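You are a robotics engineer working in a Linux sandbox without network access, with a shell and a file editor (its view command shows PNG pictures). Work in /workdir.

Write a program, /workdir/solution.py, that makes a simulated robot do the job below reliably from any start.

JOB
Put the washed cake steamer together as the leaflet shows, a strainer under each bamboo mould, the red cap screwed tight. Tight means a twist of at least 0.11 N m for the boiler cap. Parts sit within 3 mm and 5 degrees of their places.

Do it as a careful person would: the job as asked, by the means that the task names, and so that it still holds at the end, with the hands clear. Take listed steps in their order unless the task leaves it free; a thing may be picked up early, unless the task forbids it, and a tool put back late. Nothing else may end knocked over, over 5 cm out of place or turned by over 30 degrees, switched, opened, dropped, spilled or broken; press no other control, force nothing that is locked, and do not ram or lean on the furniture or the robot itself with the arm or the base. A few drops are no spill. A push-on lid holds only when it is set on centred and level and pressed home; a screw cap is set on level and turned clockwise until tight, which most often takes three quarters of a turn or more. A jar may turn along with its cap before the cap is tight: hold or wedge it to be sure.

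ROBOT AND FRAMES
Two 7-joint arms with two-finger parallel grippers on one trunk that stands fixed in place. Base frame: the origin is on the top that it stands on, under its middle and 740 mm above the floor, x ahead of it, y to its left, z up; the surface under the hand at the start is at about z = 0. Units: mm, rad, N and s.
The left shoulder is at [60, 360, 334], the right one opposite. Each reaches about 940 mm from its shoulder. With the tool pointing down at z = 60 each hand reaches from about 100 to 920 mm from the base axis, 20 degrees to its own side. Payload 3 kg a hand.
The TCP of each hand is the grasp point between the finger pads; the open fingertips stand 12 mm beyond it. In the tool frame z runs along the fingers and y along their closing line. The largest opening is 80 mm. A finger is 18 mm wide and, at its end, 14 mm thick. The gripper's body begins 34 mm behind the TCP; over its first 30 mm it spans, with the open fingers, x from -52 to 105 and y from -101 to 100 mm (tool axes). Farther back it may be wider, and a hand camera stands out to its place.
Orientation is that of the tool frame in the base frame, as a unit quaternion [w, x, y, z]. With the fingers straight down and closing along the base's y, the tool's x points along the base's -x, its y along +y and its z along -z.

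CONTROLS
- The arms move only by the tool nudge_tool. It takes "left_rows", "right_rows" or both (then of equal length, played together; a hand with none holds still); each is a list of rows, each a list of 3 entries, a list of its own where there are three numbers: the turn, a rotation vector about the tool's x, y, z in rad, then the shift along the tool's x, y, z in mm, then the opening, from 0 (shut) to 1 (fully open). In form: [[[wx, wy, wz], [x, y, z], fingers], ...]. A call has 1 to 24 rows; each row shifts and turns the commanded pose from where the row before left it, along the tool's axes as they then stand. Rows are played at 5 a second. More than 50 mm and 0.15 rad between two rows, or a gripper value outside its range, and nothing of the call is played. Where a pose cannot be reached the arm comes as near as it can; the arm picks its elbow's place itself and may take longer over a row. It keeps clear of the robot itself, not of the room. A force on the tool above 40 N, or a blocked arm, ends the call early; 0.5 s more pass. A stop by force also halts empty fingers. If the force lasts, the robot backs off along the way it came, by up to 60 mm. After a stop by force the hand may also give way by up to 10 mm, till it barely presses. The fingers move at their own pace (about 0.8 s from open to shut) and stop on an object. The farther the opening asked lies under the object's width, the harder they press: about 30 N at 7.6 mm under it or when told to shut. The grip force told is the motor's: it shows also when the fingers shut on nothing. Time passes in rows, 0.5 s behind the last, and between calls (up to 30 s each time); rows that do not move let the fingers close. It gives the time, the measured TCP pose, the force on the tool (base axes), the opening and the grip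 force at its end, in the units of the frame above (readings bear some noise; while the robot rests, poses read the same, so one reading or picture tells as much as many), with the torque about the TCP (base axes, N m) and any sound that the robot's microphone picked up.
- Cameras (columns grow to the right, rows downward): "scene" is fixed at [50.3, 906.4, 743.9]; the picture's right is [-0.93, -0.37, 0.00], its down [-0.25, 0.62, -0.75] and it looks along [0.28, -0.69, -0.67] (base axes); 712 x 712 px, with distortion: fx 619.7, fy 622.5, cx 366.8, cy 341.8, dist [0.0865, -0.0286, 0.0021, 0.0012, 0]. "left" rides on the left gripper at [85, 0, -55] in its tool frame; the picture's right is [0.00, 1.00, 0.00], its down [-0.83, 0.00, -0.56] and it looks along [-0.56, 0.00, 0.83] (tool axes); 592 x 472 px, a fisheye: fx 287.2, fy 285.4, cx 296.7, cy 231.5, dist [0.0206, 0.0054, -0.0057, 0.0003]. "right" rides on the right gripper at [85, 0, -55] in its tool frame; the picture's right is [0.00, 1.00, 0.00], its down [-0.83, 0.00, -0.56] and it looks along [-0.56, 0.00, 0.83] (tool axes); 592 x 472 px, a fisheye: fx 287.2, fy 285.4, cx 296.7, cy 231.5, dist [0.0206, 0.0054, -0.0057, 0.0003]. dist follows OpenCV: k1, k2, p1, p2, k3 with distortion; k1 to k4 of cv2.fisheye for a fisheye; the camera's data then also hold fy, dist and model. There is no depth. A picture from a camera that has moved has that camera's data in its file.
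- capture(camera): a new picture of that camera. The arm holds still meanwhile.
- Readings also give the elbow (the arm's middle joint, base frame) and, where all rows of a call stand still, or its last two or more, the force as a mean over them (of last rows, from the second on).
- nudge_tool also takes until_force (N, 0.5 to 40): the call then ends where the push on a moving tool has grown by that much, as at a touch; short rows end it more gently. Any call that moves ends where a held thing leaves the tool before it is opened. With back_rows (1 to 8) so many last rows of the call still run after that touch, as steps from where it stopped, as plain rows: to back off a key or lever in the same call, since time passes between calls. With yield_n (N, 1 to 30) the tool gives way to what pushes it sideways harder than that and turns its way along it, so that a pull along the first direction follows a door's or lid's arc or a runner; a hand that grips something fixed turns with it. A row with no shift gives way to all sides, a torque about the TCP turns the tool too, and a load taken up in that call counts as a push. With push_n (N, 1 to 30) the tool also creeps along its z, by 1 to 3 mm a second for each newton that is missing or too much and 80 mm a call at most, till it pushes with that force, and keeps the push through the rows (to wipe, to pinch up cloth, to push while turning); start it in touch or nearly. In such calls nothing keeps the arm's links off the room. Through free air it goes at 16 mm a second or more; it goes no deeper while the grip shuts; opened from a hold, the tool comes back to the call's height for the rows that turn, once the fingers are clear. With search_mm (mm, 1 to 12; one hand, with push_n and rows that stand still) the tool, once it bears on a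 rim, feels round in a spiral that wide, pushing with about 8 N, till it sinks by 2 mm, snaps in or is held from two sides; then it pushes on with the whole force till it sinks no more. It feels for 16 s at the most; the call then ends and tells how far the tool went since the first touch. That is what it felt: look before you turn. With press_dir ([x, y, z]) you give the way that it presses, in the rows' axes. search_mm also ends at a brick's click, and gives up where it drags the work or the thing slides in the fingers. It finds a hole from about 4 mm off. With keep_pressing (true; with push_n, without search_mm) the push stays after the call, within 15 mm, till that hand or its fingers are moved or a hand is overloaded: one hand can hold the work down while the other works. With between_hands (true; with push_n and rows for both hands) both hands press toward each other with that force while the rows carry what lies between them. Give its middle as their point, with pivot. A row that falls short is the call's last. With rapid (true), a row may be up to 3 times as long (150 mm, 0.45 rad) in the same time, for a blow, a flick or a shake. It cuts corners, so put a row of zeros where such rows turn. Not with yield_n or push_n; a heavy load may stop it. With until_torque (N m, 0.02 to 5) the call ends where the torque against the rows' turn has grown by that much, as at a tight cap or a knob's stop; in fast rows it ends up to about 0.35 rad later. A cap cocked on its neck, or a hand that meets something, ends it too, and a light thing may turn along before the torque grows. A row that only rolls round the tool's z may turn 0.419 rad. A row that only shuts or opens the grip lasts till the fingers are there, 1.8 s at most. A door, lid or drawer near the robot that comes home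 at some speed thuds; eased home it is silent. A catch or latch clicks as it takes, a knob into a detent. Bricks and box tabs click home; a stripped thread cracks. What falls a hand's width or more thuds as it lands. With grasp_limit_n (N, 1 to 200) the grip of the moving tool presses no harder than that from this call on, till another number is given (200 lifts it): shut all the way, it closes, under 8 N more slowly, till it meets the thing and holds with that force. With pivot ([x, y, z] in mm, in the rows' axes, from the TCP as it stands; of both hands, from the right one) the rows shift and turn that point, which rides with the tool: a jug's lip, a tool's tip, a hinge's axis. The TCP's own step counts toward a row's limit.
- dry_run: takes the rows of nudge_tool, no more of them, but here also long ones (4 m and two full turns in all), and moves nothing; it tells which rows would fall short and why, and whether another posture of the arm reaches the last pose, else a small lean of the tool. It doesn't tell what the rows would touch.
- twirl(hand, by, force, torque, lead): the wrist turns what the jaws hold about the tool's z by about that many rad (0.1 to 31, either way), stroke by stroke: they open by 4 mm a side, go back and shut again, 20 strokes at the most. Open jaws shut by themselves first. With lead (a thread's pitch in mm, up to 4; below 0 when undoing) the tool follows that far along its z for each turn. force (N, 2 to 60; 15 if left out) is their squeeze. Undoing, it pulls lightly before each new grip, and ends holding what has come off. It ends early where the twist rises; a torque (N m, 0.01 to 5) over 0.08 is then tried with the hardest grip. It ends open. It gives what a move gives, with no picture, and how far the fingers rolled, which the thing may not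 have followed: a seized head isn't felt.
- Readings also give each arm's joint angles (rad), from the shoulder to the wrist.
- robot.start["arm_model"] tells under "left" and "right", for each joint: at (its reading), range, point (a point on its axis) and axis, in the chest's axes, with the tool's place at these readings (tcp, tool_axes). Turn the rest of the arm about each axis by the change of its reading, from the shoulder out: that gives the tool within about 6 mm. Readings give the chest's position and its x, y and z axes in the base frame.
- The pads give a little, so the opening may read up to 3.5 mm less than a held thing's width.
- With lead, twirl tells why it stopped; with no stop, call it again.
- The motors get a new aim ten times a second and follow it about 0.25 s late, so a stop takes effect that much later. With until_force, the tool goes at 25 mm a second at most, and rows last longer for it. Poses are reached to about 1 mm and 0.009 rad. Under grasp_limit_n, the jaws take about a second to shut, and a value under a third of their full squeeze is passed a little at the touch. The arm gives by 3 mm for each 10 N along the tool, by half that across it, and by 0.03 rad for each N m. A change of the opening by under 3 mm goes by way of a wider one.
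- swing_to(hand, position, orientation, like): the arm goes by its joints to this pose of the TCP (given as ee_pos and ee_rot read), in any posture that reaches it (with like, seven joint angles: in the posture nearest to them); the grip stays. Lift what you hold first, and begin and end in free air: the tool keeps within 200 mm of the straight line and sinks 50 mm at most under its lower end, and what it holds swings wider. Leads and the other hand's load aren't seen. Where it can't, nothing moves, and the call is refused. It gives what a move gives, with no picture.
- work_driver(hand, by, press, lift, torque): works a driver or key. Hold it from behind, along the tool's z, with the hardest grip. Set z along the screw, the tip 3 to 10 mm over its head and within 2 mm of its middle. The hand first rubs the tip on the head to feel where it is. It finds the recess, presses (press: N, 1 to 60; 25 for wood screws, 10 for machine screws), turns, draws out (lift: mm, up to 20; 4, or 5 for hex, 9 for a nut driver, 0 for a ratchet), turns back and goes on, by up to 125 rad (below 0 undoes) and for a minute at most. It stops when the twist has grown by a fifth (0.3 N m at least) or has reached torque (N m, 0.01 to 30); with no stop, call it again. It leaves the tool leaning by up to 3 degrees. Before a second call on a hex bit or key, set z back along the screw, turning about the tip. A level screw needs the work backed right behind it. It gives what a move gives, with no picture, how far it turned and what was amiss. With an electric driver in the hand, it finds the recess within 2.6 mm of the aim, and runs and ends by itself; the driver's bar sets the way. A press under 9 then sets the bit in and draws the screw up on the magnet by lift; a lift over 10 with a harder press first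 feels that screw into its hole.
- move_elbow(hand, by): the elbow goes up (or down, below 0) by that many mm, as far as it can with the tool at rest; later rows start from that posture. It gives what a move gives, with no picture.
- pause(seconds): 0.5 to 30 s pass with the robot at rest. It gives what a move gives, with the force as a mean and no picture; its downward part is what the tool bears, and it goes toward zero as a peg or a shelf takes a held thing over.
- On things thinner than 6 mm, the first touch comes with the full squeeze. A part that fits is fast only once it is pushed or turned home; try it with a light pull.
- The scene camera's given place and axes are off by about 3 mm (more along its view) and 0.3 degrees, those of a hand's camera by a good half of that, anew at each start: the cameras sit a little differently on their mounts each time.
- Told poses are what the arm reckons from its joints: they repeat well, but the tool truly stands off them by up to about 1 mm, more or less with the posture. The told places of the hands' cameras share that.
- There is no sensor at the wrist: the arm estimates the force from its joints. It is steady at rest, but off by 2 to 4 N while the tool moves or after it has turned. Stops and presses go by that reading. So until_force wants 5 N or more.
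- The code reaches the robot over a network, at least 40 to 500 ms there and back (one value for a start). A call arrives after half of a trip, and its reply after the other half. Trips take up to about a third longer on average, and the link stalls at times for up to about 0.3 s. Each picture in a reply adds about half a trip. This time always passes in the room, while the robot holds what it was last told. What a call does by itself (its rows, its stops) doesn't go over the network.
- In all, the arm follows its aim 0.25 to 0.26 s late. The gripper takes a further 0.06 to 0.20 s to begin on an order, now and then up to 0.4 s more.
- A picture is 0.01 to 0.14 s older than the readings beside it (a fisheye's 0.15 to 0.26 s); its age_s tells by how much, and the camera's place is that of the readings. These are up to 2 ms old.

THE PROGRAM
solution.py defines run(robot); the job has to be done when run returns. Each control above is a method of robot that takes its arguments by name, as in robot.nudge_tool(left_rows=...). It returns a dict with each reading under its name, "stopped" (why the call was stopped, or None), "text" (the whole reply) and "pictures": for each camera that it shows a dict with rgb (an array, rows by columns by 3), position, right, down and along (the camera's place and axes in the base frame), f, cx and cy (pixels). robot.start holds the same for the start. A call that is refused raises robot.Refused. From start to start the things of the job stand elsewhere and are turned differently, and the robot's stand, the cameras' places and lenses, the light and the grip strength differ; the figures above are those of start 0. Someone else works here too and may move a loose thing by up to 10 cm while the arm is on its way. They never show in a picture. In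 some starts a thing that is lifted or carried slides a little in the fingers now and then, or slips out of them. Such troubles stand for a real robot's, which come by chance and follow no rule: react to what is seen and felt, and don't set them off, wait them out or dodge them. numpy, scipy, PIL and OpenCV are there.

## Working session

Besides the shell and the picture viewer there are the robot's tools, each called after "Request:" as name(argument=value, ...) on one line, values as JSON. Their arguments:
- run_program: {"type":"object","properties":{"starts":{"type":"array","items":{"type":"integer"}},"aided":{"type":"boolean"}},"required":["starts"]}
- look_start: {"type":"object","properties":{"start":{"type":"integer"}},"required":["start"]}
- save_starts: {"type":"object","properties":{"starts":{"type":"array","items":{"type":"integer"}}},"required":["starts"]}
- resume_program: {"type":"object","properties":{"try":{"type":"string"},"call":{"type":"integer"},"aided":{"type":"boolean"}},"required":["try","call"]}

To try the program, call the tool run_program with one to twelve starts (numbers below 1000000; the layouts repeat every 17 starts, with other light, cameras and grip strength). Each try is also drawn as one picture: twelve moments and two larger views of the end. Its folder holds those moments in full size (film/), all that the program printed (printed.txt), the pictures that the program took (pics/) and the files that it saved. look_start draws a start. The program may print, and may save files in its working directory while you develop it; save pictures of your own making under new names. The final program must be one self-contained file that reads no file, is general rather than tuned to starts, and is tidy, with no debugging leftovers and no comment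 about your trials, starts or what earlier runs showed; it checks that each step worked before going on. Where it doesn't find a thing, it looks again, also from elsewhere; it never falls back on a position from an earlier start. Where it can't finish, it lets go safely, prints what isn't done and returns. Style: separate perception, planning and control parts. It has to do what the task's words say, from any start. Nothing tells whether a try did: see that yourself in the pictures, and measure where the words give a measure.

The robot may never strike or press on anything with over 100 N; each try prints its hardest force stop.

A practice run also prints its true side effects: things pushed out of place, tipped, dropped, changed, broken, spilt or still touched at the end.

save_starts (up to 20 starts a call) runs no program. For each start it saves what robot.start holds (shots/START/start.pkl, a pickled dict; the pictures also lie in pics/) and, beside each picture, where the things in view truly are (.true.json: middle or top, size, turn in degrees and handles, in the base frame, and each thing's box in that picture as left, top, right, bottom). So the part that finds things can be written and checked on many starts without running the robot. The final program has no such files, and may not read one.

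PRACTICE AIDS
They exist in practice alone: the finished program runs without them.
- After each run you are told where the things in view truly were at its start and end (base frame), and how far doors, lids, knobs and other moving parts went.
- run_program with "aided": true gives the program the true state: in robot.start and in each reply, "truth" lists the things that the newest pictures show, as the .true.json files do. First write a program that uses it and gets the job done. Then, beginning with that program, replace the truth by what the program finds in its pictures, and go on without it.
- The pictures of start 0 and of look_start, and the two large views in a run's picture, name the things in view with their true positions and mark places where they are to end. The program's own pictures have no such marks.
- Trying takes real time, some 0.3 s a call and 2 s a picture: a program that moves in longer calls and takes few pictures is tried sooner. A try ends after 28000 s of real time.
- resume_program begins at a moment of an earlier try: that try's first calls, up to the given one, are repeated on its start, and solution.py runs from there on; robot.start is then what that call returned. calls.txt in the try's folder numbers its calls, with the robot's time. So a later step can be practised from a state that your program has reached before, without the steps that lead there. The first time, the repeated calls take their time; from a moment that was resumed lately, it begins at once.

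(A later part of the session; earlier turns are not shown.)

```bash
cd /workdir; cat src/10_view.py src/12_shapes.py
```

```text
# ======================================================================================
# Perception: pictures
# ======================================================================================

EDGE, SPOT, RED, TAN, SHEEN, GREEN = range(6)     # what a point of a shape looks like in a picture


def band(value, low, high, softness=0.16):
    return np.clip(np.minimum(value - low, high - value) / softness + 0.5, 0, 1)


def sample(image, pixels, interpolation=cv2.INTER_LINEAR):
    """An image's values at a table of pixel positions."""
    return cv2.remap(image, np.ascontiguousarray(pixels, np.float32), None, interpolation, borderMode=cv2.BORDER_REPLICATE)


class Image:
    """Colours, and the edges, spots and tints in them."""

    def __init__(self, rgb, gain):
        self.rgb, self.gain = rgb, gain

    def logs(self):
        return np.log(cv2.GaussianBlur(self.rgb * np.float32(self.gain), (0, 0), 0.7) + 12)

    @cached_property
    def edges(self):
        """Per pixel the squared colour slope, and its share by direction as the cosine and sine of twice the angle."""
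        logs = self.logs()
        gx, gy = (cv2.Scharr(logs, cv2.CV_32F, dx, 1 - dx, scale=1 / 32) for dx in (1, 0))
        return np.dstack([(gx * gx + gy * gy).sum(2), (gx * gx - gy * gy).sum(2), (2 * gx * gy).sum(2)])

    @cached_property
    def directions(self):
        """The edges' directions, of like strength for faint and for stark ones."""
        edges = cv2.GaussianBlur(self.edges, (0, 0), 0.7)
        return edges[..., 1:] / (edges[..., :1] + 4 * np.median(edges[..., 0]) + 3e-4)

    @cached_property
    def spots(self):
        grey = self.logs().mean(2)
        return cv2.GaussianBlur(grey, (0, 0), 2.8) - cv2.GaussianBlur(grey, (0, 0), 0.9)

    @cached_property
    def tints(self):
        """How well each pixel passes for a dark spot, the cap's red, bamboo or brass, a gleam on steel and the walls' green."""
        logs = self.logs()
        warm, yellow = np.moveaxis(-np.diff(logs), 2, 0)
        white = np.uint8(40 * logs.min(2))
        gleam = (np.float32(white) - cv2.medianBlur(white, 61)) / 40
        return np.dstack([self.spots / (np.abs(self.spots) + 0.04), band(warm - 0.3 * yellow, 0.26, 9),
                          band(warm, -0.12, 0.62) * band(yellow - 0.4 * warm, 0.24, 9), band(gleam, 0.2, 9, 0.3),
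                          band(warm, -9, -0.2) * band(yellow + 0.5 * warm, 0.35, 9)]).astype(np.float32)


def told_place(picture):
    """The pose of the camera that took a picture, as it is told."""
    u, _, v = np.linalg.svd(np.array([picture["right"], picture["down"], picture["along"]], float))
    return pose(picture["position"], (u @ v).T)


class View(Image):
    """A picture with its camera model. With a hand camera go its tool's pose, the fingers' width and their load's solids."""

    def __init__(self, picture, place, gain=(1, 1, 1), tool=None, width=None, load=()):
        super().__init__(np.ascontiguousarray(picture["rgb"], np.uint8), gain)
        self.position, self.axes = place[:3, 3], place[:3, :3].T
        self.tool, self.width, self.load = tool, width, load
        self.focal = np.array([picture["f"], picture.get("fy", picture["f"])], float)
        self.middle = np.array([picture["cx"], picture["cy"]]) - 0.5
        self.dist, self.fisheye = list(picture["dist"]), picture["model"] == "fisheye"

    def project(self, points):
        x, y, z = np.moveaxis((points - self.position) @ self.axes.T, -1, 0)
        if self.fisheye:
            r = np.hypot(x, y) + 1e-9
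            angle = np.minimum(np.arctan2(r, z), 1.5)
            scale = angle * np.polyval(self.dist[::-1] + [1], angle * angle) / r
            return np.stack([x * scale, y * scale], -1) * self.focal + self.middle
        x, y = (np.clip(v / np.maximum(z, 1), -1, 1) for v in (x, y))
        (k1, k2, p1, p2, k3), rr = self.dist, x * x + y * y
        scale = np.polyval([k3, k2, k1, 1], rr) + 2 * (p1 * y + p2 * x)
        return np.stack([x * scale + p2 * rr, y * scale + p1 * rr], -1) * self.focal + self.middle

    def normals(self, points, tangents):
        """The picture's directions across edges."""
        return unit(self.project(points + 0.2 * tangents) - self.project(points - 0.2 * tangents))[..., ::-1] * [1, -1]

    @cached_property
    def open_pixels(self):
        """The pixels that show the room, and not the gripper or the lens's dark surround."""
        rows, columns = np.indices(self.rgb.shape[:2])
        mask = np.zeros(rows.shape, np.uint8)
        mask[3:-3, 3:-3] = 1
        if self.width is not None:
            mask[np.hypot(columns - self.middle[0], rows - self.middle[1]) > 1.06 * self.focal[0]] = 0
            around = ring(1, 0, 12)[:, :3]
            for *centre, radius in hand_balls(self.width):
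                if centre[0] < 20 and centre[2] > -50:
                    rim = carry(self.tool, centre + (radius + 2.5) * around @ aligned(centre - HAND_CAMERA).T)
                    cv2.fillConvexPoly(mask, np.int32(np.round(self.project(rim))), 0)
            mask[np.maximum.accumulate((mask == 0) & (rows > self.middle[1] + 0.52 * self.focal[1]))] = 0
        return mask

    def sees(self, points, hiders=()):
        """Whether the points are in the picture and none of the solids stands before them."""
        pixels = np.round(self.project(points)).astype(int)
        height, width = self.open_pixels.shape
        seen = self.open_pixels[np.clip(pixels[:, 1], 0, height - 1), np.clip(pixels[:, 0], 0, width - 1)] > 0
        for solid in (*hiders, *self.load):
            if seen.any():
                seen[seen] = ~solid.blocks(points[seen], self.position)
        return seen

    def agreement(self, pixels, normals, looks):
        """How well a table of pixel positions, one column per point of a shape, shows these points: -1 to 1."""
        field, tints = sample(self.directions, pixels), sample(self.tints, pixels)
        edges = field[..., 0] * (normals[:, 0] ** 2 - normals[:, 1] ** 2) + field[..., 1] * 2 * normals[:, 0] * normals[:, 1]
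        return np.choose(looks, [edges, *np.moveaxis(tints, -1, 0)])

    def nearest_marks(self, pixels, normals, looks, reach):
        """For each edge or spot the way along its normal to the likeliest one in the picture, and that one's weight."""
        steps = np.arange(-reach - 1, reach + 1.01, 0.5)
        across = pixels[:, None] + steps[:, None] * normals[:, None]
        edges = sample(self.edges, across, cv2.INTER_CUBIC)
        facing = edges[..., 1] * (normals[:, :1] ** 2 - normals[:, 1:] ** 2) + edges[..., 2] * 2 * normals[:, :1] * normals[:, 1:]
        profile = np.where(looks[:, None] == EDGE, np.sqrt(np.maximum(facing, 0)) / 0.03,
                           sample(self.spots, across, cv2.INTER_CUBIC) / 0.04)
        before, here, after = profile[:, :-2], profile[:, 1:-1], profile[:, 2:]
        offsets = steps[1:-1] + 0.25 * (after - before) / np.maximum(2 * here - before - after, 1e-6)
        strength = np.where((here > before) & (here >= after) & (here > 0), here ** 2 / (1 + here ** 2), 0)
        weights = strength / (1 + (2 * offsets / reach) ** 2) ** 2
        best = np.arange(len(pixels)), weights.argmax(1)
        return np.where(weights[best] > 0, offsets[best], 0), weights[best]


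# ======================================================================================
# Perception: shapes. Each gives, for an eye in the thing's frame, rows of a point, its tangent and its look.
# ======================================================================================

def marks(points, tangents=(1, 0, 0), look=EDGE):
    points = np.reshape(points, (-1, 3))
    return np.column_stack([points, np.broadcast_to(tangents, points.shape), np.full(len(points), look)])


def ring(radius, z, count=32, look=EDGE):
    angles = np.arange(count) * 2 * np.pi / count
    c, s = np.cos(angles), np.sin(angles)
    return marks(np.column_stack([radius * c, radius * s, np.full(count, z)]), np.column_stack([-s, c, 0 * c]), look)


def line(start, end, spacing):
    start, end = np.array(start, float), np.array(end, float)
    count = int(np.linalg.norm(end - start) / spacing) + 1
    return marks(start + (np.arange(count)[:, None] + 0.5) / count * (end - start), unit(end - start))


def rectangle(half, z, spacing):
    corners = [(half[0] * a, half[1] * b, z) for a, b in ((1, 1), (-1, 1), (-1, -1), (1, -1), (1, 1))]
    return np.vstack([line(a, b, spacing) for a, b in zip(corners, corners[1:])])


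def near_side(rows, eye):
    return rows[((eye[:2] - rows[:, :2]) * unit(rows[:, :2])).sum(1) > 0.1 * np.linalg.norm(eye[:2])]


def turned(eye, profile, count=32):
    """The edges of a round body, from its radii and heights, bottom to top."""
    profile = np.array([(0, profile[0][1]), *profile, (0, profile[-1][1])], float)
    normals = unit(np.diff(profile, axis=0))[:, ::-1] * [1, -1]
    parts = []
    for (radius, z), faces in zip(profile[1:], zip(normals, normals[1:])):
        rows = ring(radius, z, count)
        to_eye = np.column_stack([unit(rows[:, :2]) @ eye[:2] - radius, np.full(count, eye[2] - z)])
        parts.append(rows[(to_eye @ np.transpose(faces)).max(1) > 0])
    for low, high, (outward, upward) in zip(profile[1:-2], profile[2:], normals[1:]):
        facing = (low[0] - upward / outward * (eye[2] - low[1])) / (np.hypot(*eye[:2]) + 1e-9)
        if high[1] - low[1] > 5 and abs(facing) < 0.75 and np.hypot(*eye[:2]) > 0.25 * abs(eye[2] - high[1]):
            for angle in np.arctan2(eye[1], eye[0]) + np.arccos(facing) * np.array([1, -1]):
                parts.append(line(*((r * np.cos(angle), r * np.sin(angle), z) for r, z in (low, high)), 4))
    return np.vstack(parts)


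def placed(shape, eye, at):
    """A shape that stands at some point of a larger one."""
    return shape(eye - at) + np.append(at, np.zeros(4))


def top_shows(kind, eye):
    """Whether the eye is near and high enough to make out what is on a thing's top."""
    distance = np.linalg.norm(eye)
    steepness = (eye[2] - kind.height) / distance
    return steepness > distance / 330 or (steepness > 0.2 and distance < 120)


def bore(radius, eye):
    """The mouth in a thing's foot, if the eye is under it."""
    return ring(radius, 0)[:32 * (-eye[2] > 0.25 * np.linalg.norm(eye))]


def cap_shape(eye):
    top = eye[2] > CAP.height / 2
    return np.vstack([turned(eye, [(18.1, 0), (18.1, 16.4), (17, CAP.height)]), bore(CAP_BORE, eye),
                      ring(12 if top else 16, CAP.height * top, 16, RED), near_side(ring(18.1, CAP.height / 2, 16, RED), eye)])


def mould_shape(eye):
    end = MOULD.height * (eye[2] > MOULD.height / 2)
    steepness = (abs(eye[2] - MOULD.height / 2) - MOULD.height / 2) / (np.hypot(*eye[:2]) + 1e-9)
    parts = [turned(eye, [(MOULD.radius, 0), (MOULD.radius, MOULD.height)])]
    parts += [near_side(ring(MOULD.radius, z, 12, TAN), eye) for z in (10, 28, 47, 65)]
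    parts += [ring(17.9, end)] * int(steepness > 0.15) + [ring(20.2, end, 16, TAN)] * int(steepness > 0.9)
    return np.vstack(parts)


def strainer_shape(eye):
    parts = [turned(eye, [(STRAINER.radius, 0), (STRAINER.radius, 16.8), (14, STRAINER.height)]), bore(12.7, eye)]
    if top_shows(STRAINER, eye):
        holes = np.vstack([ring(radius, STRAINER.height, count) for radius, count in ((0, 1), (5.5, 6), (10.5, 12))])
        parts += [marks(holes[:, :3], tangent, SPOT) for tangent in (unit(eye * [1, 1, 0]), unit(np.cross(UP, eye)))]
    return np.vstack(parts)


def lying_strainer_shape(eye):
    """On its side it mirrors the ground at its flanks, which blurs them, and the lamps along its back."""
    back = np.vstack([ring(STRAINER.radius, z, 32, SHEEN) for z in np.linspace(2, 15, 8)])
    return np.vstack([strainer_shape(eye), back[unit(back[:, :2]) @ unit(eye[:2]) > 0.9]])


def nozzle_shape(eye):
    top = NOZZLES[0, 2]
    return np.vstack([turned(eye, [(NOZZLE_RADIUS, NOZZLE_FOOT), (NOZZLE_RADIUS, top - 3.5), (9, top)], 20),
                      ring(2.7, top, 12), ring(6, top, 10, TAN), near_side(ring(24.5, NOZZLE_FOOT, 24), eye)])


def plate_shape(eye):
    knob = turned(eye, [(13.7, 24), (13.7, 40.8), (11.5, PLATE.height)], 20)
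    nozzles = [placed(nozzle_shape, eye, nozzle * [1, 1, 0]) for nozzle in NOZZLES]
    return np.vstack([rectangle(PLATE_HALF, PLATE_FACE, 8), knob, *nozzles])


def neck_shape(eye):
    return np.vstack([turned(eye, [(NECK_RADIUS, BOILER_RIM + 1), (NECK_RADIUS, NECK[2])]), ring(NECK_BORE, NECK[2]),
                      ring((NECK_RADIUS + NECK_BORE) / 2, NECK[2], 12, TAN)])


def boiler_shape(eye):
    opening = placed(lambda eye: rectangle(OPENING_HALF, BOILER_RIM, 5), eye, PLATE_SEAT * [1, 1, 0])
    return np.vstack([rectangle(BOILER_HALF - 0.5, BOILER_RIM, 10), opening])


def open_boiler_shape(eye):
    return np.vstack([boiler_shape(eye), placed(neck_shape, eye, NECK * [1, 1, 0])])


def tray_shape(eye):
    return rectangle(TRAY_HALF - 1, TRAY_RIM - 2, 10)


def leaflet_shape(eye):
    sheet = rectangle((LEAFLET_LENGTH / 2, LEAFLET_HALF_WIDTH), 0, 10)
    frame = pose([1, 0, 2], turn([0, LEAFLET_LEAN - np.pi / 2, 0])) @ pose([LEAFLET_LENGTH / 2, 0, 0])
    return marks(carry(frame, sheet[:, :3]), sheet[:, 3:6] @ frame[:3, :3].T)


def pads_shape(eye):
    """The edges of the wide open fingers' pads, in the tool frame."""
    corners = np.array([(8.8, 41.5, 9.8), (8.8, 49.2, 9.8), (8.8, 49.2, -4.3), (-9.9, 49.2, -4.3), (-9.9, 40.9, -4.3), (-9.9, 40.9, 2)])
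    edges = [*zip(corners, corners[1:]), np.array([(8.8, 54.4, 9), (8.8, 54.4, -3)])]
    return np.vstack([line(a * [1, side, 1], b * [1, side, 1], 1)[1:-1] for a, b in edges for side in (1, -1)])


SHAPES = {CAP: cap_shape, PLATE: plate_shape, STRAINER: strainer_shape, MOULD: mould_shape}
```

```bash
cd /workdir; cat src/14_fit.py src/15_map.py
```

```text
# ======================================================================================
# Perception: fitting shapes to pictures
# ======================================================================================

@dataclass
class Match:
    pose: np.ndarray
    edges: float = 0.0      # how well the pictures show its edges, 0 to 1
    colours: float = 0.0    # and its spots and colours, if it has any
    in_view: float = 0.0    # the share of it that the best view could show

    @property
    def score(self):
        return (0.6 * self.edges + 0.4 * self.colours) * min(1.0, 0.6 + self.in_view)


def spread(shift, rise=0.5, tilt=0.0, spin=0.0):
    """How far a pose may lie off along and about a frame's axes."""
    return np.maximum([*np.ones(2) * shift, rise, *np.ones(2) * tilt, spin], 1e-5)


def jolted(start, frame, steps):
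    """The pose after each of some small shifts and turns along a frame's axes."""
    jolts = np.tile(np.eye(4), (len(steps), 1, 1))
    jolts[:, :3, :3], jolts[:, :3, 3] = turn(steps[:, 3:]), steps[:, :3]
    return frame @ jolts @ invert(frame) @ start


class Outline:
    """What one view could show of a shape at about some pose."""

    def __init__(self, view, shape, at, hiders):
        rows = shape(carry(invert(at), view.position)[0])
        seen = view.sees(carry(at, rows[:, :3]), hiders)
        self.view, self.in_view = view, seen.mean()
        self.points, self.looks = rows[seen, :3], rows[seen, 6].astype(int)
        self.normals = view.normals(carry(at, self.points), rows[seen, 3:6] @ at[:3, :3].T)

    def pixels(self, poses):
        return self.view.project(carry(poses, self.points))

    def agreement(self, poses):
        return self.view.agreement(self.pixels(poses), self.normals, self.looks)


def outlines(views, shape, at, hiders):
    return [outline for outline in (Outline(view, shape, at, hiders) for view in views) if len(outline.looks) > 5]


def search(views, shape, start, play, frame, hiders, tries):
    """The jolt of a pose, up to twice the play, at which the pictures agree best with a shape; and its misfit."""
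    rng, seen = np.random.default_rng(0), outlines(views, shape, start, hiders)
    steps = np.vstack([np.zeros(6), rng.uniform(-2, 2, (tries, 6)) * play])
    if not seen:
        return steps[0], 0.0
    for scatter in (0.3, 0.12, 0.05):
        poses = jolted(start, frame, steps)
        agreement = [np.hstack([outline.agreement(batch) for outline in seen]).mean(1)
                     for batch in np.array_split(poses, len(poses) // 250 + 1)]
        misfit = 0.005 * ((steps / play) ** 2).sum(1) - np.concatenate(agreement)
        best = steps[np.argsort(misfit)[:8]]
        steps = np.vstack([best, np.repeat(best, 25, 0) + rng.normal(0, scatter, (200, 6)) * play])
    return steps[0], misfit.min()


def refine(views, shape, start, play, frame, hiders, step):
    """Moves a shape from that jolt on till its edges and spots lie on those in the pictures."""
    units = np.array([1, 1, 1, 0.01, 0.01, 0.01]) * 0.05
    for reach in (4, 3, 2.5, 2, 1.5, 1.5):
        poses = jolted(start, frame, step + np.vstack([np.zeros(6), np.diag(units)]))
        normal, pull = np.diag(play ** -2.0), -step / play ** 2
        for outline in outlines(views, shape, poses[0], hiders):
            pixels = outline.pixels(poses)
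            offsets, weights = outline.view.nearest_marks(pixels[0], outline.normals, outline.looks, reach)
            slopes = ((pixels[1:] - pixels[0]) * outline.normals).sum(2) / units[:, None]
            weighted = slopes * weights * ((outline.looks == EDGE) + 4 * (outline.looks == SPOT))
            normal, pull = normal + weighted @ slopes.T, pull + weighted @ offsets
        step = step + np.linalg.solve(normal, pull)
    return jolted(start, frame, step[None])[0]


def judge(views, shape, at, hiders=()):
    seen = outlines(views, shape, at, hiders)
    if not seen:
        return Match(at)
    agreement = np.hstack([outline.agreement(at[None])[0] for outline in seen])
    is_edge = np.hstack([outline.looks for outline in seen]) == EDGE
    edges, colours = (agreement[part].sum() / (part.sum() + 1) for part in (is_edge, ~is_edge))
    return Match(at, edges, colours if (~is_edge).sum() > 5 else edges, max(outline.in_view for outline in seen))


def fit(views, shape, starts, play, hiders=(), frame=None, tries=600):
    """The best match near any of some poses. The play goes along the frame's axes, or else along the base's."""
    frames = [pose(start[:3, 3]) if frame is None else frame for start in starts]
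    steps = [search(views, shape, start, play, axes, hiders, tries) for start, axes in zip(starts, frames)]
    best = np.argsort([misfit for _, misfit in steps])[:3]
    poses = [refine(views, shape, starts[k], play, frames[k], hiders, steps[k][0]) for k in best]
    return max((judge(views, shape, at, hiders) for at in poses), key=lambda match: match.score, default=Match(pose()))


# ======================================================================================
# Perception: searching the table
# ======================================================================================

class TopView:
    """What some views show of level planes over a part of the table: x along the columns, y along the rows."""

    CELL, MARGIN = 2.0, 150

    def __init__(self, views, low, high):
        self.views, self.layers = views, {}
        self.grid = np.dstack(np.meshgrid(*(np.arange(a, b, self.CELL) for a, b in zip(low, high))))

    def layer(self, z):
        """The edges' directions and the tints, from the views that see each cell best."""
        if z not in self.layers:
            points = np.dstack([self.grid, np.full(self.grid.shape[:2], z)])
            total, weights = np.zeros((2 + GREEN, *points.shape[:2]), np.float32), 0.01
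            for view in self.views:
                pixels = np.array([view.project(row) for row in points], np.float32)
                height = abs(view.position[2] - z)
                steepness = height / np.hypot(np.linalg.norm(self.grid - view.position[:2], axis=2), height)
                weight = cv2.erode(sample(view.open_pixels, pixels, cv2.INTER_NEAREST), np.ones((3, 3)))
                weight = np.float32(weight * (steepness ** 3 * 350 / height) ** 2)
                total[:2] += weight * np.moveaxis(Image(sample(view.rgb, pixels), view.gain).directions, 2, 0)
                total[2:] += weight * np.moveaxis(sample(view.tints, pixels), 2, 0)
                weights = weights + weight
            self.layers[z] = total / weights
        return self.layers[z]

    def agreement(self, shape, at):
        """For each cell how well the views show the level parts of a shape that has been shifted there."""
        rows = shape(carry(invert(at), 2000 * UP)[0])
        rows = rows[(rows[:, 6] != SPOT) & (np.abs(rows[:, 3:6] @ at[2, :3]) < 0.6)]
        points, tangents, looks = carry(at, rows[:, :3]), unit(rows[:, 3:6] @ at[:2, :3].T), rows[:, 6].astype(int)
        cells, levels = np.round(points[:, :2] / self.CELL).astype(int), 6 * np.round(points[:, 2] / 6)
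        height, width = self.grid.shape[:2]
        total, count = np.zeros((height + 2 * self.MARGIN, width + 2 * self.MARGIN), np.float32), 0
        for z in np.unique(levels):
            chosen = np.flatnonzero(levels == z)
            if len(chosen) < 0.08 * len(rows):
                continue
            layer = self.layer(z)
            for (column, row), (x, y), look in zip(self.MARGIN - cells[chosen], tangents[chosen], looks[chosen]):
                seen = float(y * y - x * x) * layer[0] - float(2 * x * y) * layer[1] if look == EDGE else layer[1 + look]
                total[row:row + height, column:column + width] += seen
            count += len(chosen)
        return total[self.MARGIN:-self.MARGIN, self.MARGIN:-self.MARGIN] / max(count, 1)

    def proposals(self, shape, poses, count, apart):
        """The likeliest places for a shape in any of some poses over the origin, as poses."""
        best, which = np.full(self.grid.shape[:2], -1.0), np.zeros(self.grid.shape[:2], int)
        for number, at in enumerate(poses):
            score = self.agreement(shape, at)
            which[score > best] = number
            best = np.maximum(best, score)
        rows, columns = np.nonzero((best == ndimage.maximum_filter(best, int(2 * apart / self.CELL) + 1)) & (best > 0.1))
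        order = np.argsort(-best[rows, columns])[:count]
        return [shifted(poses[which[cell]], np.append(self.grid[cell], 0)) for cell in zip(rows[order], columns[order])]

    def wall(self, direction):
        """The frame of the green wall that crosses the map, facing against a direction along x or y; None if none is seen."""
        along_wall = int(abs(direction[1]))
        profile = np.percentile(self.layer(0)[1 + GREEN], 60, axis=along_wall)
        inside = (self.grid @ direction[:2]).mean(along_wall)[ndimage.minimum_filter(profile, 15) > 0.4]
        return wall_at(direction, inside.min() - 7 * self.CELL) if len(inside) else None
```

```bash
cd /workdir; cat src/16_sight.py
```

```text
# ======================================================================================
# Perception: keeping the scene up to date
# ======================================================================================

TABLE = np.array([(-90.0, -860.0), (880.0, 720.0)])     # the corners of what is surveyed
FOUND, STILL_THERE = 0.52, 0.4      # the scores of a thing that is new, and of one where it is expected


@dataclass
class Shot:
    """A hand camera's picture, with the state of the hand."""
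    side: str
    picture: dict
    tool: np.ndarray
    width: float
    load: list


@dataclass
class Camera:
    """What is learnt about a hand's camera."""
    told: np.ndarray        # its pose in the tool frame, as told and as it truly is
    true: np.ndarray
    gain: np.ndarray        # takes out its colour cast


def spins(degrees, at=np.eye(4)):
    return [pose(rotation=turn_z(angle)) @ at for angle in np.radians(degrees)]


def stances(kind, fallen):
    """Sets of poses in which a thing can rest on the origin, leaving open which end is which."""
    if kind is PLATE:
        return [spins(range(0, 180, 4))]
    return [[pose()], spins(range(0, 180, 10), tipped(kind, np.pi / 2))][:1 + fallen]


def nearest_views(views, point, count=2):
    return sorted((view for view in views if view.sees(point[None])[0]),
                  key=lambda view: np.linalg.norm(view.position - point))[:count]


def fit_thing(views, kind, starts, play, hiders=(), frame=None):
    """Fits a thing. A round one keeps the spin of the first start, whichever way its holes are turned."""
    turns = spins(range(0, 60, 10) if kind is STRAINER else [0])
    play = np.append(play[:5], max(play[5], 0.05)) if kind is STRAINER else play
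    match = fit(views, SHAPES[kind], [start @ spin for start in starts for spin in turns], play, hiders, frame)
    if kind is not PLATE:
        match.pose = pose(match.pose[:3, 3], starts[0][:3, :3] @ aligned(match.pose[:3, 2] @ starts[0][:3, :3]))
    return match


def shows_mouth(view, kind, at):
    """Whether a cap or strainer has its open end where its top is taken to be: there is a bore, or there are no holes."""
    if kind is CAP:
        return judge([view], lambda eye: ring(CAP_BORE, CAP.height), at).edges > 0.2
    return np.ptp([judge([view], strainer_shape, at @ spin).colours for spin in spins(range(0, 60, 5))]) < 0.45


def right_way_round(views, thing, play, hiders):
    """The pose of a cap or strainer, turned end for end if a view shows that it has been taken the wrong way round."""
    for view in reversed(views):
        facing = Thing(thing.kind, foot_toward(thing, 2 * thing.middle - view.position))
        if top_shows(thing.kind, carry(invert(facing.pose), view.position)[0]):
            match = fit_thing([view], thing.kind, [facing.pose], play, hiders)
            if match.in_view > 0.6:
                return end_for_end(facing) if shows_mouth(view, thing.kind, match.pose) else facing.pose
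    return thing.pose


class Sight:
    def __init__(self, scene):
        self.scene = scene
        self.cameras = {}

    def view(self, shot):
        camera = self.cameras[shot.side]
        tool = mean_pose([shot.tool, told_place(shot.picture) @ invert(camera.told)])
        return View(shot.picture, tool @ camera.true, camera.gain, tool, shot.width, shot.load)

    def calibrate(self, side, shots):
        """Learns a hand camera's true place from the wide open fingers, and its colour cast from all that is pale."""
        told = mean_pose([invert(shot.tool) @ told_place(shot.picture) for shot in shots])
        views = [View(shot.picture, told) for shot in shots]
        starts = [pose(offset) for offset in itertools.product((0, -4, 4), repeat=3)]
        pads = fit(views, pads_shape, starts, spread(1.5, 1.5), tries=400)
        logs = np.vstack([view.logs()[::4, ::4].reshape(-1, 3) for view in views])
        casts = logs - logs.mean(1, keepdims=True)
        pale = (np.linalg.norm(casts, axis=1) < 0.25) & (logs.mean(1) > 4.6) & (logs.max(1) < 5.5)
        true = shifted(told, -pads.pose[:3, 3] * (pads.score > FOUND))
        self.cameras[side] = Camera(told, true, np.exp(-np.median(casts[pale], 0)))

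    def hiders(self, *without):
        """The solids that may stand before what is looked at."""
        scene = self.scene
        feet = [Solid(pose(shoulder * [1, 1, 0]), radius, 0, height)
                for shoulder in scene.shoulders for radius, height in ((68, shoulder[2]), (95, 14))]
        boiler = [] if scene.boiler is None else [Solid(scene.boiler, BOILER_HALF - 4, 0, BOILER_RIM - 4)]
        return feet + boiler + scene.fixtures() + scene.thing_solids(*without)

    # ---- the furniture

    def survey(self, views, overview):
        """Finds the walls, the boiler, the leaflet and the trays, as far as the views show them."""
        scene, top = self.scene, TopView(views, *TABLE)
        right = TopView(views, (150, TABLE[0, 1]), (600, -420)).wall(RIGHT)
        right = scene.walls[0] if right is None else right
        front = TopView(views, (620, right[1, 3] + 30), (TABLE[1, 0], right[1, 3] + 260)).wall(AHEAD)
        scene.walls = [right, scene.walls[1] if front is None else front]
        scene.boiler = scene.leaflet = None
        boiler = fit(views, open_boiler_shape, top.proposals(boiler_shape, spins(range(0, 360, 4)), 3, 10), spread(2, spin=0.02))
        if boiler.score < FOUND:
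            return
        scene.boiler = pose(boiler.pose[:3, 3] * [1, 1, 0], boiler.pose[:3, :3])
        ahead = TopView(views, (boiler.pose[0, 3] + 160, TABLE[0, 1]), TABLE[1])
        starts = [shifted(start, (0, aside, 0)) for aside in (0, -150, 150)
                  for start in ahead.proposals(leaflet_shape, spins(range(-21, 22, 3)), 6, 30)]
        leaflet = fit([*views, overview], leaflet_shape, starts, spread((4, 40), spin=0.02), self.hiders(), tries=2000)
        if leaflet.score < 0.62:
            return
        scene.leaflet = leaflet.pose
        trays = [fit(views, tray_shape, [start], spread(2, spin=0.02), self.hiders())
                 for start in top.proposals(tray_shape, spins(range(-90, 90, 3)), 4, 100)]
        trays = [tray for tray in trays if not scene.on_boiler(tray.pose[:3, 3]) and tray.score > FOUND]
        scene.trays = [pose(tray.pose[:3, 3] * [1, 1, 0], tray.pose[:3, :3]) for tray in trays[:2]]

    def locate_boiler(self, views):
        """Measures the boiler near its last place, or else wherever it is now. Tells whether it has."""
        scene, play = self.scene, spread(2.5, 0.7, spin=0.015)
        hiders = scene.thing_solids()
        match = fit(views, boiler_shape, [scene.boiler], play, hiders, tries=2000)
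        if match.score < 0.55:
            top = TopView(views, scene.boiler[:2, 3] - 300, scene.boiler[:2, 3] + 300)
            starts = top.proposals(boiler_shape, spins(range(-40, 41, 4), pose(rotation=scene.boiler[:3, :3])), 3, 10)
            match = fit(views, boiler_shape, [match.pose, *starts], spread(2, spin=0.02), hiders)
        if match.score > 0.45:
            singles = [fit([view], boiler_shape, [match.pose], play / 2, hiders) for view in views]
            at = mean_pose([each.pose for each in singles if each.score > match.score - 0.1] or [match.pose])
            scene.move_boiler(pose(at[:3, 3] * [1, 1, 0], at[:3, :3]))
        return match.score > 0.45

    # ---- the loose things

    def take_stock(self, views, low, high):
        """Enters what stands between two corners and is not yet known. One too many of a kind has been moved."""
        scene, top = self.scene, TopView(views, low, high)
        for kind in COUNTS:
            if not scene.missing(kind) and not scene.loose(kind):
                continue
            fallen = scene.disturbed and scene.missing(kind) > 0
            matches = [match for poses in stances(kind, fallen) for match in self.strangers(views, top, kind, poses, fallen)]
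            for match in sorted(matches, key=lambda match: -match.score):
                thing = Thing(kind, match.pose, tumbled=fallen and kind in (CAP, STRAINER))
                if self.is_vacant(thing) and (scene.missing(kind) or self.forget_absent(views, thing)):
                    scene.things.append(thing)

    def strangers(self, views, top, kind, poses, fallen):
        """Good matches for a kind of thing, in one of some stances, at vacant places."""
        scene, hiders = self.scene, self.hiders()
        play = spread(2.5, 2.5, 0.06, 0.08) if fallen else spread(2, 1, 0.015, 0.05)
        for level in (2, BOILER_RIM + 2)[:1 + fallen]:
            for start in top.proposals(SHAPES[kind], [shifted(at, level * UP) for at in poses], 2 if kind is PLATE else 30, 12):
                ground = scene.ground(start[:3, 3])
                thing = Thing(kind, shifted(start, (ground - level) * UP))
                if abs(ground - level) < 10 and self.is_vacant(thing):
                    near = nearest_views(views, thing.middle)
                    match = fit_thing(near, kind, [thing.pose], play, hiders)
                    if fallen and kind in (CAP, STRAINER) and match.edges > STILL_THERE:
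                        thing.pose = right_way_round(near[::-1], Thing(kind, match.pose), play / 2, hiders)
                        match = fit_thing(near, kind, [thing.pose], play / 2, hiders)
                    if match.score > FOUND and match.in_view > (0.35 if kind is MOULD else 0.55):
                        yield match

    def is_vacant(self, thing):
        """Whether nothing that is known stands in a thing's place."""
        solids = self.hiders() + self.scene.boiler_solids()
        return min(solid.distance(thing.middle[None])[0] for solid in solids) > min(thing.kind.radius - 3, thing.kind.height / 2 - 4)

    def forget_absent(self, views, newcomer):
        """Forgets the nearest loose thing like a newcomer that the views do not show at its place. Tells whether there was one."""
        for thing in sorted(self.scene.loose(newcomer.kind), key=lambda thing: np.linalg.norm(thing.middle - newcomer.middle)):
            if np.linalg.norm(thing.middle - newcomer.middle) < 220 and not self.locate(nearest_views(views, thing.middle), thing):
                self.scene.things.remove(thing)
                return True
        return False

    def locate(self, views, thing, play=None, least=STILL_THERE):
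        """Measures a thing near its last place. Tells whether it is still there."""
        if play is None:
            tilt = 0.02 if thing.kind is PLATE or lean(thing.pose) > 0.05 else 0.004
            lying = thing.quarters == 1
            play = spread(4 if lying else 2.2, 0.8, tilt, 0.03 * (lying or thing.kind is PLATE))
        hiders = self.hiders(thing)
        start = right_way_round(views, thing, play, hiders) if thing.tumbled else thing.pose
        match = fit_thing(views, thing.kind, [start], play, hiders)
        unmoved = separation(match.pose, start)[0] < 2.5      # then its edges will do, for a shadow dulls the colours
        there = max(match.score, match.edges * unmoved) > least
        if there:
            thing.pose = match.pose
        return there

    def find_on_seat(self, views, kind, seat):
        """Enters and gives a thing that is found on or just over a seat, where none is known; None if there is none."""
        thing = Thing(kind, shifted(seat, 3 * UP))
        if any(np.linalg.norm(other.middle - thing.middle) < 20 for other in self.scene.things if other.kind is kind):
            return None
        if not self.locate(views, thing, spread(2, 3, 0.06, 0.02), 0.6):
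            return None
        self.scene.things.append(thing)
        return thing

    def locate_plate(self, views, plate):
        """Measures the fitted plate, and with it the boiler. Tells whether it has."""
        seen = Thing(PLATE, plate.pose)
        match = fit_thing(views, PLATE, [seen.pose], spread(2.5, 0.8, 0.004, 0.015), self.scene.thing_solids(plate))
        if match.score > STILL_THERE:
            seen.pose = match.pose
            self.scene.move_boiler(settled(seen, 0) @ invert(settled(plate, 0)) @ self.scene.boiler)
        return match.score > STILL_THERE

    def in_hand(self, view, kind, grasp):
        """The tool's pose in the frame of the thing that it holds, which may have slid down in the fingers."""
        at = view.tool @ invert(grasp)
        across = view.tool[:3, 1]
        ahead = unit(np.cross(across, UP))
        frame = pose(view.tool[:3, 3], np.column_stack([ahead, across, np.cross(ahead, across)]))
        view.load, spin = [], 0.03 * (kind is PLATE)
        kept = fit_thing([view], kind, [at], spread((1, 0.5), 0.8, (0.008, 0.012), spin), frame=frame)
        slides = [shifted(at, -way * UP) for way in np.arange(2, min(kind.height, 32), 6)]
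        slid = fit_thing([view], kind, slides, spread((2.5, 0.5), 2, (0.015, 0.07), 4 * spin), frame=frame)
        match = slid if slid.edges > kept.edges + 0.04 else kept
        at = match.pose if match.score > STILL_THERE else at
        view.load = solids_of(Thing(kind, at))
        return invert(at) @ view.tool

    def locate_seat(self, views, thing, guess, support):
        """The seat for a held thing, measured on the neck, nozzle or strainer that it goes over, unless that is hidden.

        None if that is not there.
        """
        kind, hiders = thing.kind, self.scene.thing_solids(thing, support)
        if kind is MOULD:
            match, rise = fit_thing(views, STRAINER, [guess], spread(2.5, 0.7, 0.01), hiders), 0
        else:
            shape, rise = (neck_shape, CAP_SEAT[2]) if kind is CAP else (nozzle_shape, NOZZLE_FOOT)
            match = fit(views, shape, [shifted(guess, -rise * UP)], spread(3, 0.7), hiders, tries=2000)
        if match.score > STILL_THERE:
            return pose(match.pose[:3, 3] + rise * UP, guess[:3, :3])
        return guess if match.in_view < 0.15 else None
```

```bash
cd /workdir; cat src/20_arm.py src/30_hand.py
```

```text
# ======================================================================================
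# Planning: the arms
# ======================================================================================

class Arm:
    """Kinematics and bulk of one arm. Joint angles are in the arm's own convention, see from_reading."""

    LINKS = ((0, 0, 0), (0, 0, -1), (0, 316, 1), (82.5, 0, 1), (-82.5, 384, -1), (0, 0, 1), (88, 0, 1))
    TOOL_LENGTH = 207.0
    CONVENTION = {"left": ((-1, 1, -1, -1, -1, -1, -1), -1), "right": ((1, 1, 1, -1, 1, -1, 1), 1)}
    # link, x, y, z, radius; link 0 is the fixed foot
    BALLS = np.array([
        (0, 0, 0, -310, 74), (0, 0, 0, -240, 62), (0, -50, 38, -300, 62), (0, -50, -38, -300, 62),
        (0, -105, 38, -295, 60), (0, -105, -38, -295, 60),
        (1, 0, 0, -190, 60), (1, 0, -10, -140, 60), (1, 0, -45, -80, 58), (1, 0, -70, 0, 58), (1, 0, -25, 0, 60),
        (2, 0, 0, 25, 60), (2, 0, 0, 70, 58), (2, 0, -80, 45, 58), (2, 0, -135, 10, 60), (2, 0, -185, 0, 60),
        (3, 0, 0, -100, 60), (3, 20, 15, -55, 56), (3, 82, 60, 0, 54), (3, 82, 20, 0, 54),
        (4, 0, 0, 20, 54), (4, 0, 0, 60, 54), (4, -55, 55, 25, 54), (4, -82, 100, 0, 58),
        (5, 0, 0, -225, 58), (5, 0, 35, -185, 48), (5, 0, 68, -140, 36), (5, 0, 82, -100, 34), (5, 0, 86, -60, 34),
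        (5, 0, 78, 0, 50), (5, 0, 35, 0, 50),
        (6, 0, 0, 5, 50), (6, 45, 5, 5, 48), (6, 88, 35, 0, 48), (6, 88, -10, 0, 48),
        (7, 0, 0, 75, 46), (7, 35, 35, 82, 28), (7, 52, 52, 84, 20)], float)

    def __init__(self, side, model, chest):
        sign, mirror = self.CONVENTION[side]
        self.side = side
        self.sign = np.array(sign, float)
        self.zero = np.array([0, 0, 0, 0, 0, np.pi, mirror * np.pi / 4])
        self.shoulder = np.array(model["point"][0], float) + chest
        self.tool = pose([0, 0, self.TOOL_LENGTH], turn_z(mirror * 0.75 * np.pi))
        self.low, self.high = np.sort(self.from_reading(np.array(model["range"]).T), axis=0)
        self.high[5] = np.pi        # a loaded arm does not swing through the stretched wrist
        self.link, self.radii = self.BALLS[:, 0].astype(int), self.BALLS[:, 4]
        sideways = np.isin(self.link, (2, 4, 6))[:, None]
        self.centres = self.BALLS[:, 1:4] * np.where(sideways, [1, 1, mirror], [1, mirror, 1])

    def from_reading(self, angles):
        return self.sign * np.asarray(angles, float) + self.zero

    def to_reading(self, q):
        return (q - self.zero) * self.sign

    def step(self, index, angle):
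        offset, length, twist = self.LINKS[index]
        c, s, flat = np.cos(angle), np.sin(angle), 1 - abs(twist)
        T = np.zeros(np.shape(angle) + (4, 4))
        T[..., 0, 0], T[..., 0, 1], T[..., 0, 3] = c, -s, offset
        T[..., 1, 0], T[..., 1, 1], T[..., 1, 2], T[..., 1, 3] = s * flat, c * flat, -twist, -twist * length
        T[..., 2, 0], T[..., 2, 1], T[..., 2, 2], T[..., 2, 3] = s * twist, c * twist, flat, flat * length
        T[..., 3, 3] = 1
        return T

    def frames(self, q):
        """The foot, the seven links and the tool, for any array of postures."""
        q = np.asarray(q, float)
        chain = [np.broadcast_to(pose(self.shoulder), q.shape[:-1] + (4, 4))]
        for index in range(7):
            chain.append(chain[-1] @ self.step(index, q[..., index]))
        return np.stack(chain + [chain[-1] @ self.tool], axis=-3)

    def tool_pose(self, q):
        return self.frames(q)[..., 8, :, :]

    def ball_centres(self, frames):
        at = frames[..., self.link, :3, :]
        return np.einsum("...ij,...j->...i", at[..., :3], self.centres) + at[..., 3]

    def slack(self, q):
        """Angle from each posture to its nearest joint limit."""
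        return np.minimum(q - self.low, self.high - q).min(-1)

    def postures(self, targets, samples):
        """All postures that reach each of some tool poses, with the last joint sampled: target numbers, postures."""
        number = np.repeat(np.arange(len(targets)), samples)
        q7 = np.tile(np.linspace(self.low[6], self.high[6], samples), len(targets))
        wrist = targets[number] @ invert(self.tool) @ invert(self.step(6, q7))
        to_shoulder = np.einsum("nji,nj->ni", wrist[:, :3, :3], self.shoulder - wrist[:, :3, 3])
        offset, upper, lower = self.LINKS[3][0], self.LINKS[2][1], self.LINKS[4][1]
        a, b = np.hypot(offset, upper), np.hypot(offset, lower)
        with np.errstate(invalid="ignore"):
            inner = np.arccos((a * a + b * b - (to_shoulder ** 2).sum(1)) / (2 * a * b))
            q4 = inner + np.arctan2(upper, offset) + np.arctan2(lower, offset) - 2 * np.pi
            across = offset - offset * np.cos(q4) - upper * np.sin(q4)
            along = offset * np.sin(q4) - upper * np.cos(q4) - lower
            first = np.arcsin(to_shoulder[:, 2] / across)
        found = []
        for q5 in (first, wrap(np.pi - first)):
            q6 = np.arctan2(along, across * np.cos(q5)) - np.arctan2(to_shoulder[:, 1], to_shoulder[:, 0])
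            q6 = wrap(q6 - 1.87) + 1.87
            R = (wrist @ invert(self.step(3, q4) @ self.step(4, q5) @ self.step(5, q6)))[:, :3, :3]
            for flip in (1, -1):
                q1 = np.arctan2(flip * R[:, 1, 2], flip * R[:, 0, 2])
                q2 = flip * np.arccos(np.clip(R[:, 2, 2], -1, 1))
                q3 = np.arctan2(flip * R[:, 2, 1], -flip * R[:, 2, 0])
                found.append(np.stack([q1, q2, q3, q4, q5, q6, q7], 1))
        found = np.concatenate(found)
        valid = self.slack(np.nan_to_num(found, nan=np.inf)) > 0
        return np.tile(number, 4)[valid], found[valid]

    def track(self, q, targets):
        """Postures along a list of tool poses, with the least joint motion; and how far they fall short (mm)."""
        path, short = [], 0.0
        for target in targets:
            for _ in range(3):
                frames = self.frames(q)
                axes, points, tool = frames[..., 1:8, :3, 2], frames[..., 1:8, :3, 3], frames[..., 8, :, :]
                J = np.concatenate([np.cross(axes, tool[..., None, :3, 3] - points), 300 * axes], -1)
                spin = 0.5 * np.cross(tool[..., :3, :3], target[..., :3, :3], axis=-2).sum(-1)
                error = np.concatenate([target[..., :3, 3] - tool[..., :3, 3], 300 * spin], -1)
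                gain = np.linalg.solve(np.swapaxes(J, -1, -2) @ J + 25 * np.eye(6), error[..., None])
                q = np.clip(q + (J @ gain)[..., 0], self.low, self.high)
            short = np.maximum(short, np.linalg.norm(error, axis=-1))
            path.append(q)
        return np.stack(path, -2), short



# ======================================================================================
# Control: one arm
# ======================================================================================

class Trouble(Exception):
    """A step did not work out; the job goes on from what is seen next."""


class Hand:
    """Moves one arm and keeps its latest readings."""

    def __init__(self, robot, side):
        self.robot, self.side = robot, side
        self.arm = Arm(side, robot.start["arm_model"][side], np.array(robot.start["chest position"]))
        self.load, self.grasp = None, None      # what it holds, and the tool's pose in that thing's frame
        self.stance = None                      # how that thing is to stand when it is let go
        self.way_out = []                       # the poses that lead back to free air, the last one first
        self.read(robot.start)
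        self.aim, self.opening = self.pose, FULL_OPENING

    def read(self, reply):
        w, x, y, z = reply[self.side + "_ee_rot"]
        self.pose = pose(reply[self.side + "_ee_pos"], Rotation.from_quat([x, y, z, w]).as_matrix())
        self.posture = self.arm.from_reading(reply[self.side + "_joint angles"])
        self.width = reply[self.side + "_width"]
        self.stopped, self.out_of_reach = reply["stopped"], "out of reach" in reply["text"]
        if self.load is not None:
            self.load.pose = self.pose @ invert(self.grasp)

    def stands_in(self, posture):
        """Whether the tool and the elbow are where they are in that posture."""
        here, there = self.arm.frames(np.array([self.posture, posture]))
        distance, angle = separation(here[8], there[8])
        return distance < 5 and angle < 0.03 and separation(here[4], there[4])[0] < 35

    def has_lost_load(self):
        return self.load is not None and self.width < span(self.load.kind, self.grasp) - 8

    def check_hold(self):
        if self.has_lost_load():
            raise Trouble(f"the {self.load.kind.name} has left the fingers")

    def rows_through(self, poses):
        changes = (invert(a) @ b for a, b in zip([self.aim, *poses], poses))
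        return [[Rotation.from_matrix(change[:3, :3]).as_rotvec().tolist(), change[:3, 3].tolist(),
                 min(self.opening / FULL_OPENING, 1.0)] for change in changes]

    def nudge(self, rows, **options):
        self.read(self.robot.nudge_tool(**{self.side + "_rows": rows}, **options))

    def reaches(self, corners):
        """Asks the robot whether the arm gets straight through these poses."""
        poses = [step for a, b in zip([self.aim, *corners], corners) for step in between(a, b, 4)]
        return "fall short" not in self.robot.dry_run(**{self.side + "_rows": self.rows_through(poses)})["text"]

    def move(self, target, step=15.0, until_force=None):
        """Straight to a pose. With until_force it tells whether it touched something on the way."""
        distance, angle = separation(self.aim, target)
        start, way = self.aim[:3, 3], unit(target[:3, 3] - self.aim[:3, 3])
        poses = between(self.aim, target, int(max(distance / step, angle / 0.08)) + 1)
        for first in range(0, len(poses), 24):
            self.nudge(self.rows_through(poses[first:first + 24]), **({"until_force": until_force} if until_force else {}))
            self.aim = poses[first:first + 24][-1]
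            behind = separation(self.pose, self.aim)[0] > 5
            touched = "as was asked" in self.stopped if self.stopped else behind and not self.out_of_reach
            if self.stopped and touched:
                self.aim = pose(start + way * ((self.pose[:3, 3] - start) @ way), self.aim[:3, :3])
            elif self.stopped or (behind and self.out_of_reach):
                self.aim = self.pose
            self.check_hold()
            if touched and until_force:
                return True
            if self.stopped or behind:
                raise Trouble(f"the {self.side} arm fell short: {self.stopped or 'it gets no farther'}")
        return False

    def enter(self, target, step=15.0, until_force=None):
        """Moves among the things, and notes the way back."""
        self.way_out.append(self.aim)
        return self.move(target, step, until_force)

    def back_out(self, step=15.0, legs=9):
        for _ in range(min(legs, len(self.way_out))):
            self.move(self.way_out[-1], step)
            self.way_out.pop()

    def feel_in(self):
        """Feels for the seat under the held thing, and pushes it home."""
        self.nudge(self.rows_through([self.aim] * 3), push_n=10, search_mm=4, press_dir=(-self.pose[2, :3]).tolist())
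        self.aim = self.pose
        self.check_hold()

    def swing(self, posture):
        target = self.arm.tool_pose(posture)
        x, y, z, w = Rotation.from_matrix(target[:3, :3]).as_quat()
        self.read(self.robot.swing_to(hand=self.side, position=target[:3, 3].tolist(), orientation=[w, x, y, z],
                                      like=self.arm.to_reading(posture).tolist()))
        self.aim = self.pose if self.stopped else target
        self.check_hold()
        if self.stopped:
            raise Trouble(f"the {self.side} arm was stopped: {self.stopped}")

    def set_fingers(self, opening):
        self.load = None
        if abs(opening - self.opening) > 3:
            self.opening = opening
            self.nudge(self.rows_through([self.aim]))
            if self.stopped:
                self.aim = self.pose

    def grip(self, thing, grip):
        """Shuts the fingers on a thing, which turns it square to them."""
        self.set_fingers(0.0)
        if abs(self.width - span(thing.kind, grip.grasp) + 1) > 3:
            raise Trouble(f"the fingers shut to {self.width:.0f} mm, which is no {thing.kind.name}")
        at = invert(self.pose) @ thing.pose
        axis = unit(at[:3, 2] * ((0, 1, 0) if is_endwise(grip.grasp) else (1, 0, 1)))
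        self.load, self.stance = thing, grip.stance
        self.grasp = invert(pose(rotation=turn(np.cross(at[:3, 2], axis))) @ at)

    def let_go(self):
        self.set_fingers(opening_for(self.load.kind, self.grasp))

    def twirl(self, angle, torque):
        """Screws what stands between the fingers. Gives how far they rolled and whether the twist stopped them."""
        reply = self.robot.twirl(hand=self.side, by=angle, force=25, torque=torque, lead=THREAD_PITCH * np.sign(angle))
        self.read(reply)
        self.aim, self.opening = self.pose, self.width
        return reply["fingers rolled"], "rose to the torque" in reply["text"]

    def shot(self, picture=None):
        picture = picture or self.robot.capture(camera=self.side)["pictures"][self.side]
        return Shot(self.side, picture, self.pose, self.width, [] if self.load is None else solids_of(self.load))
```

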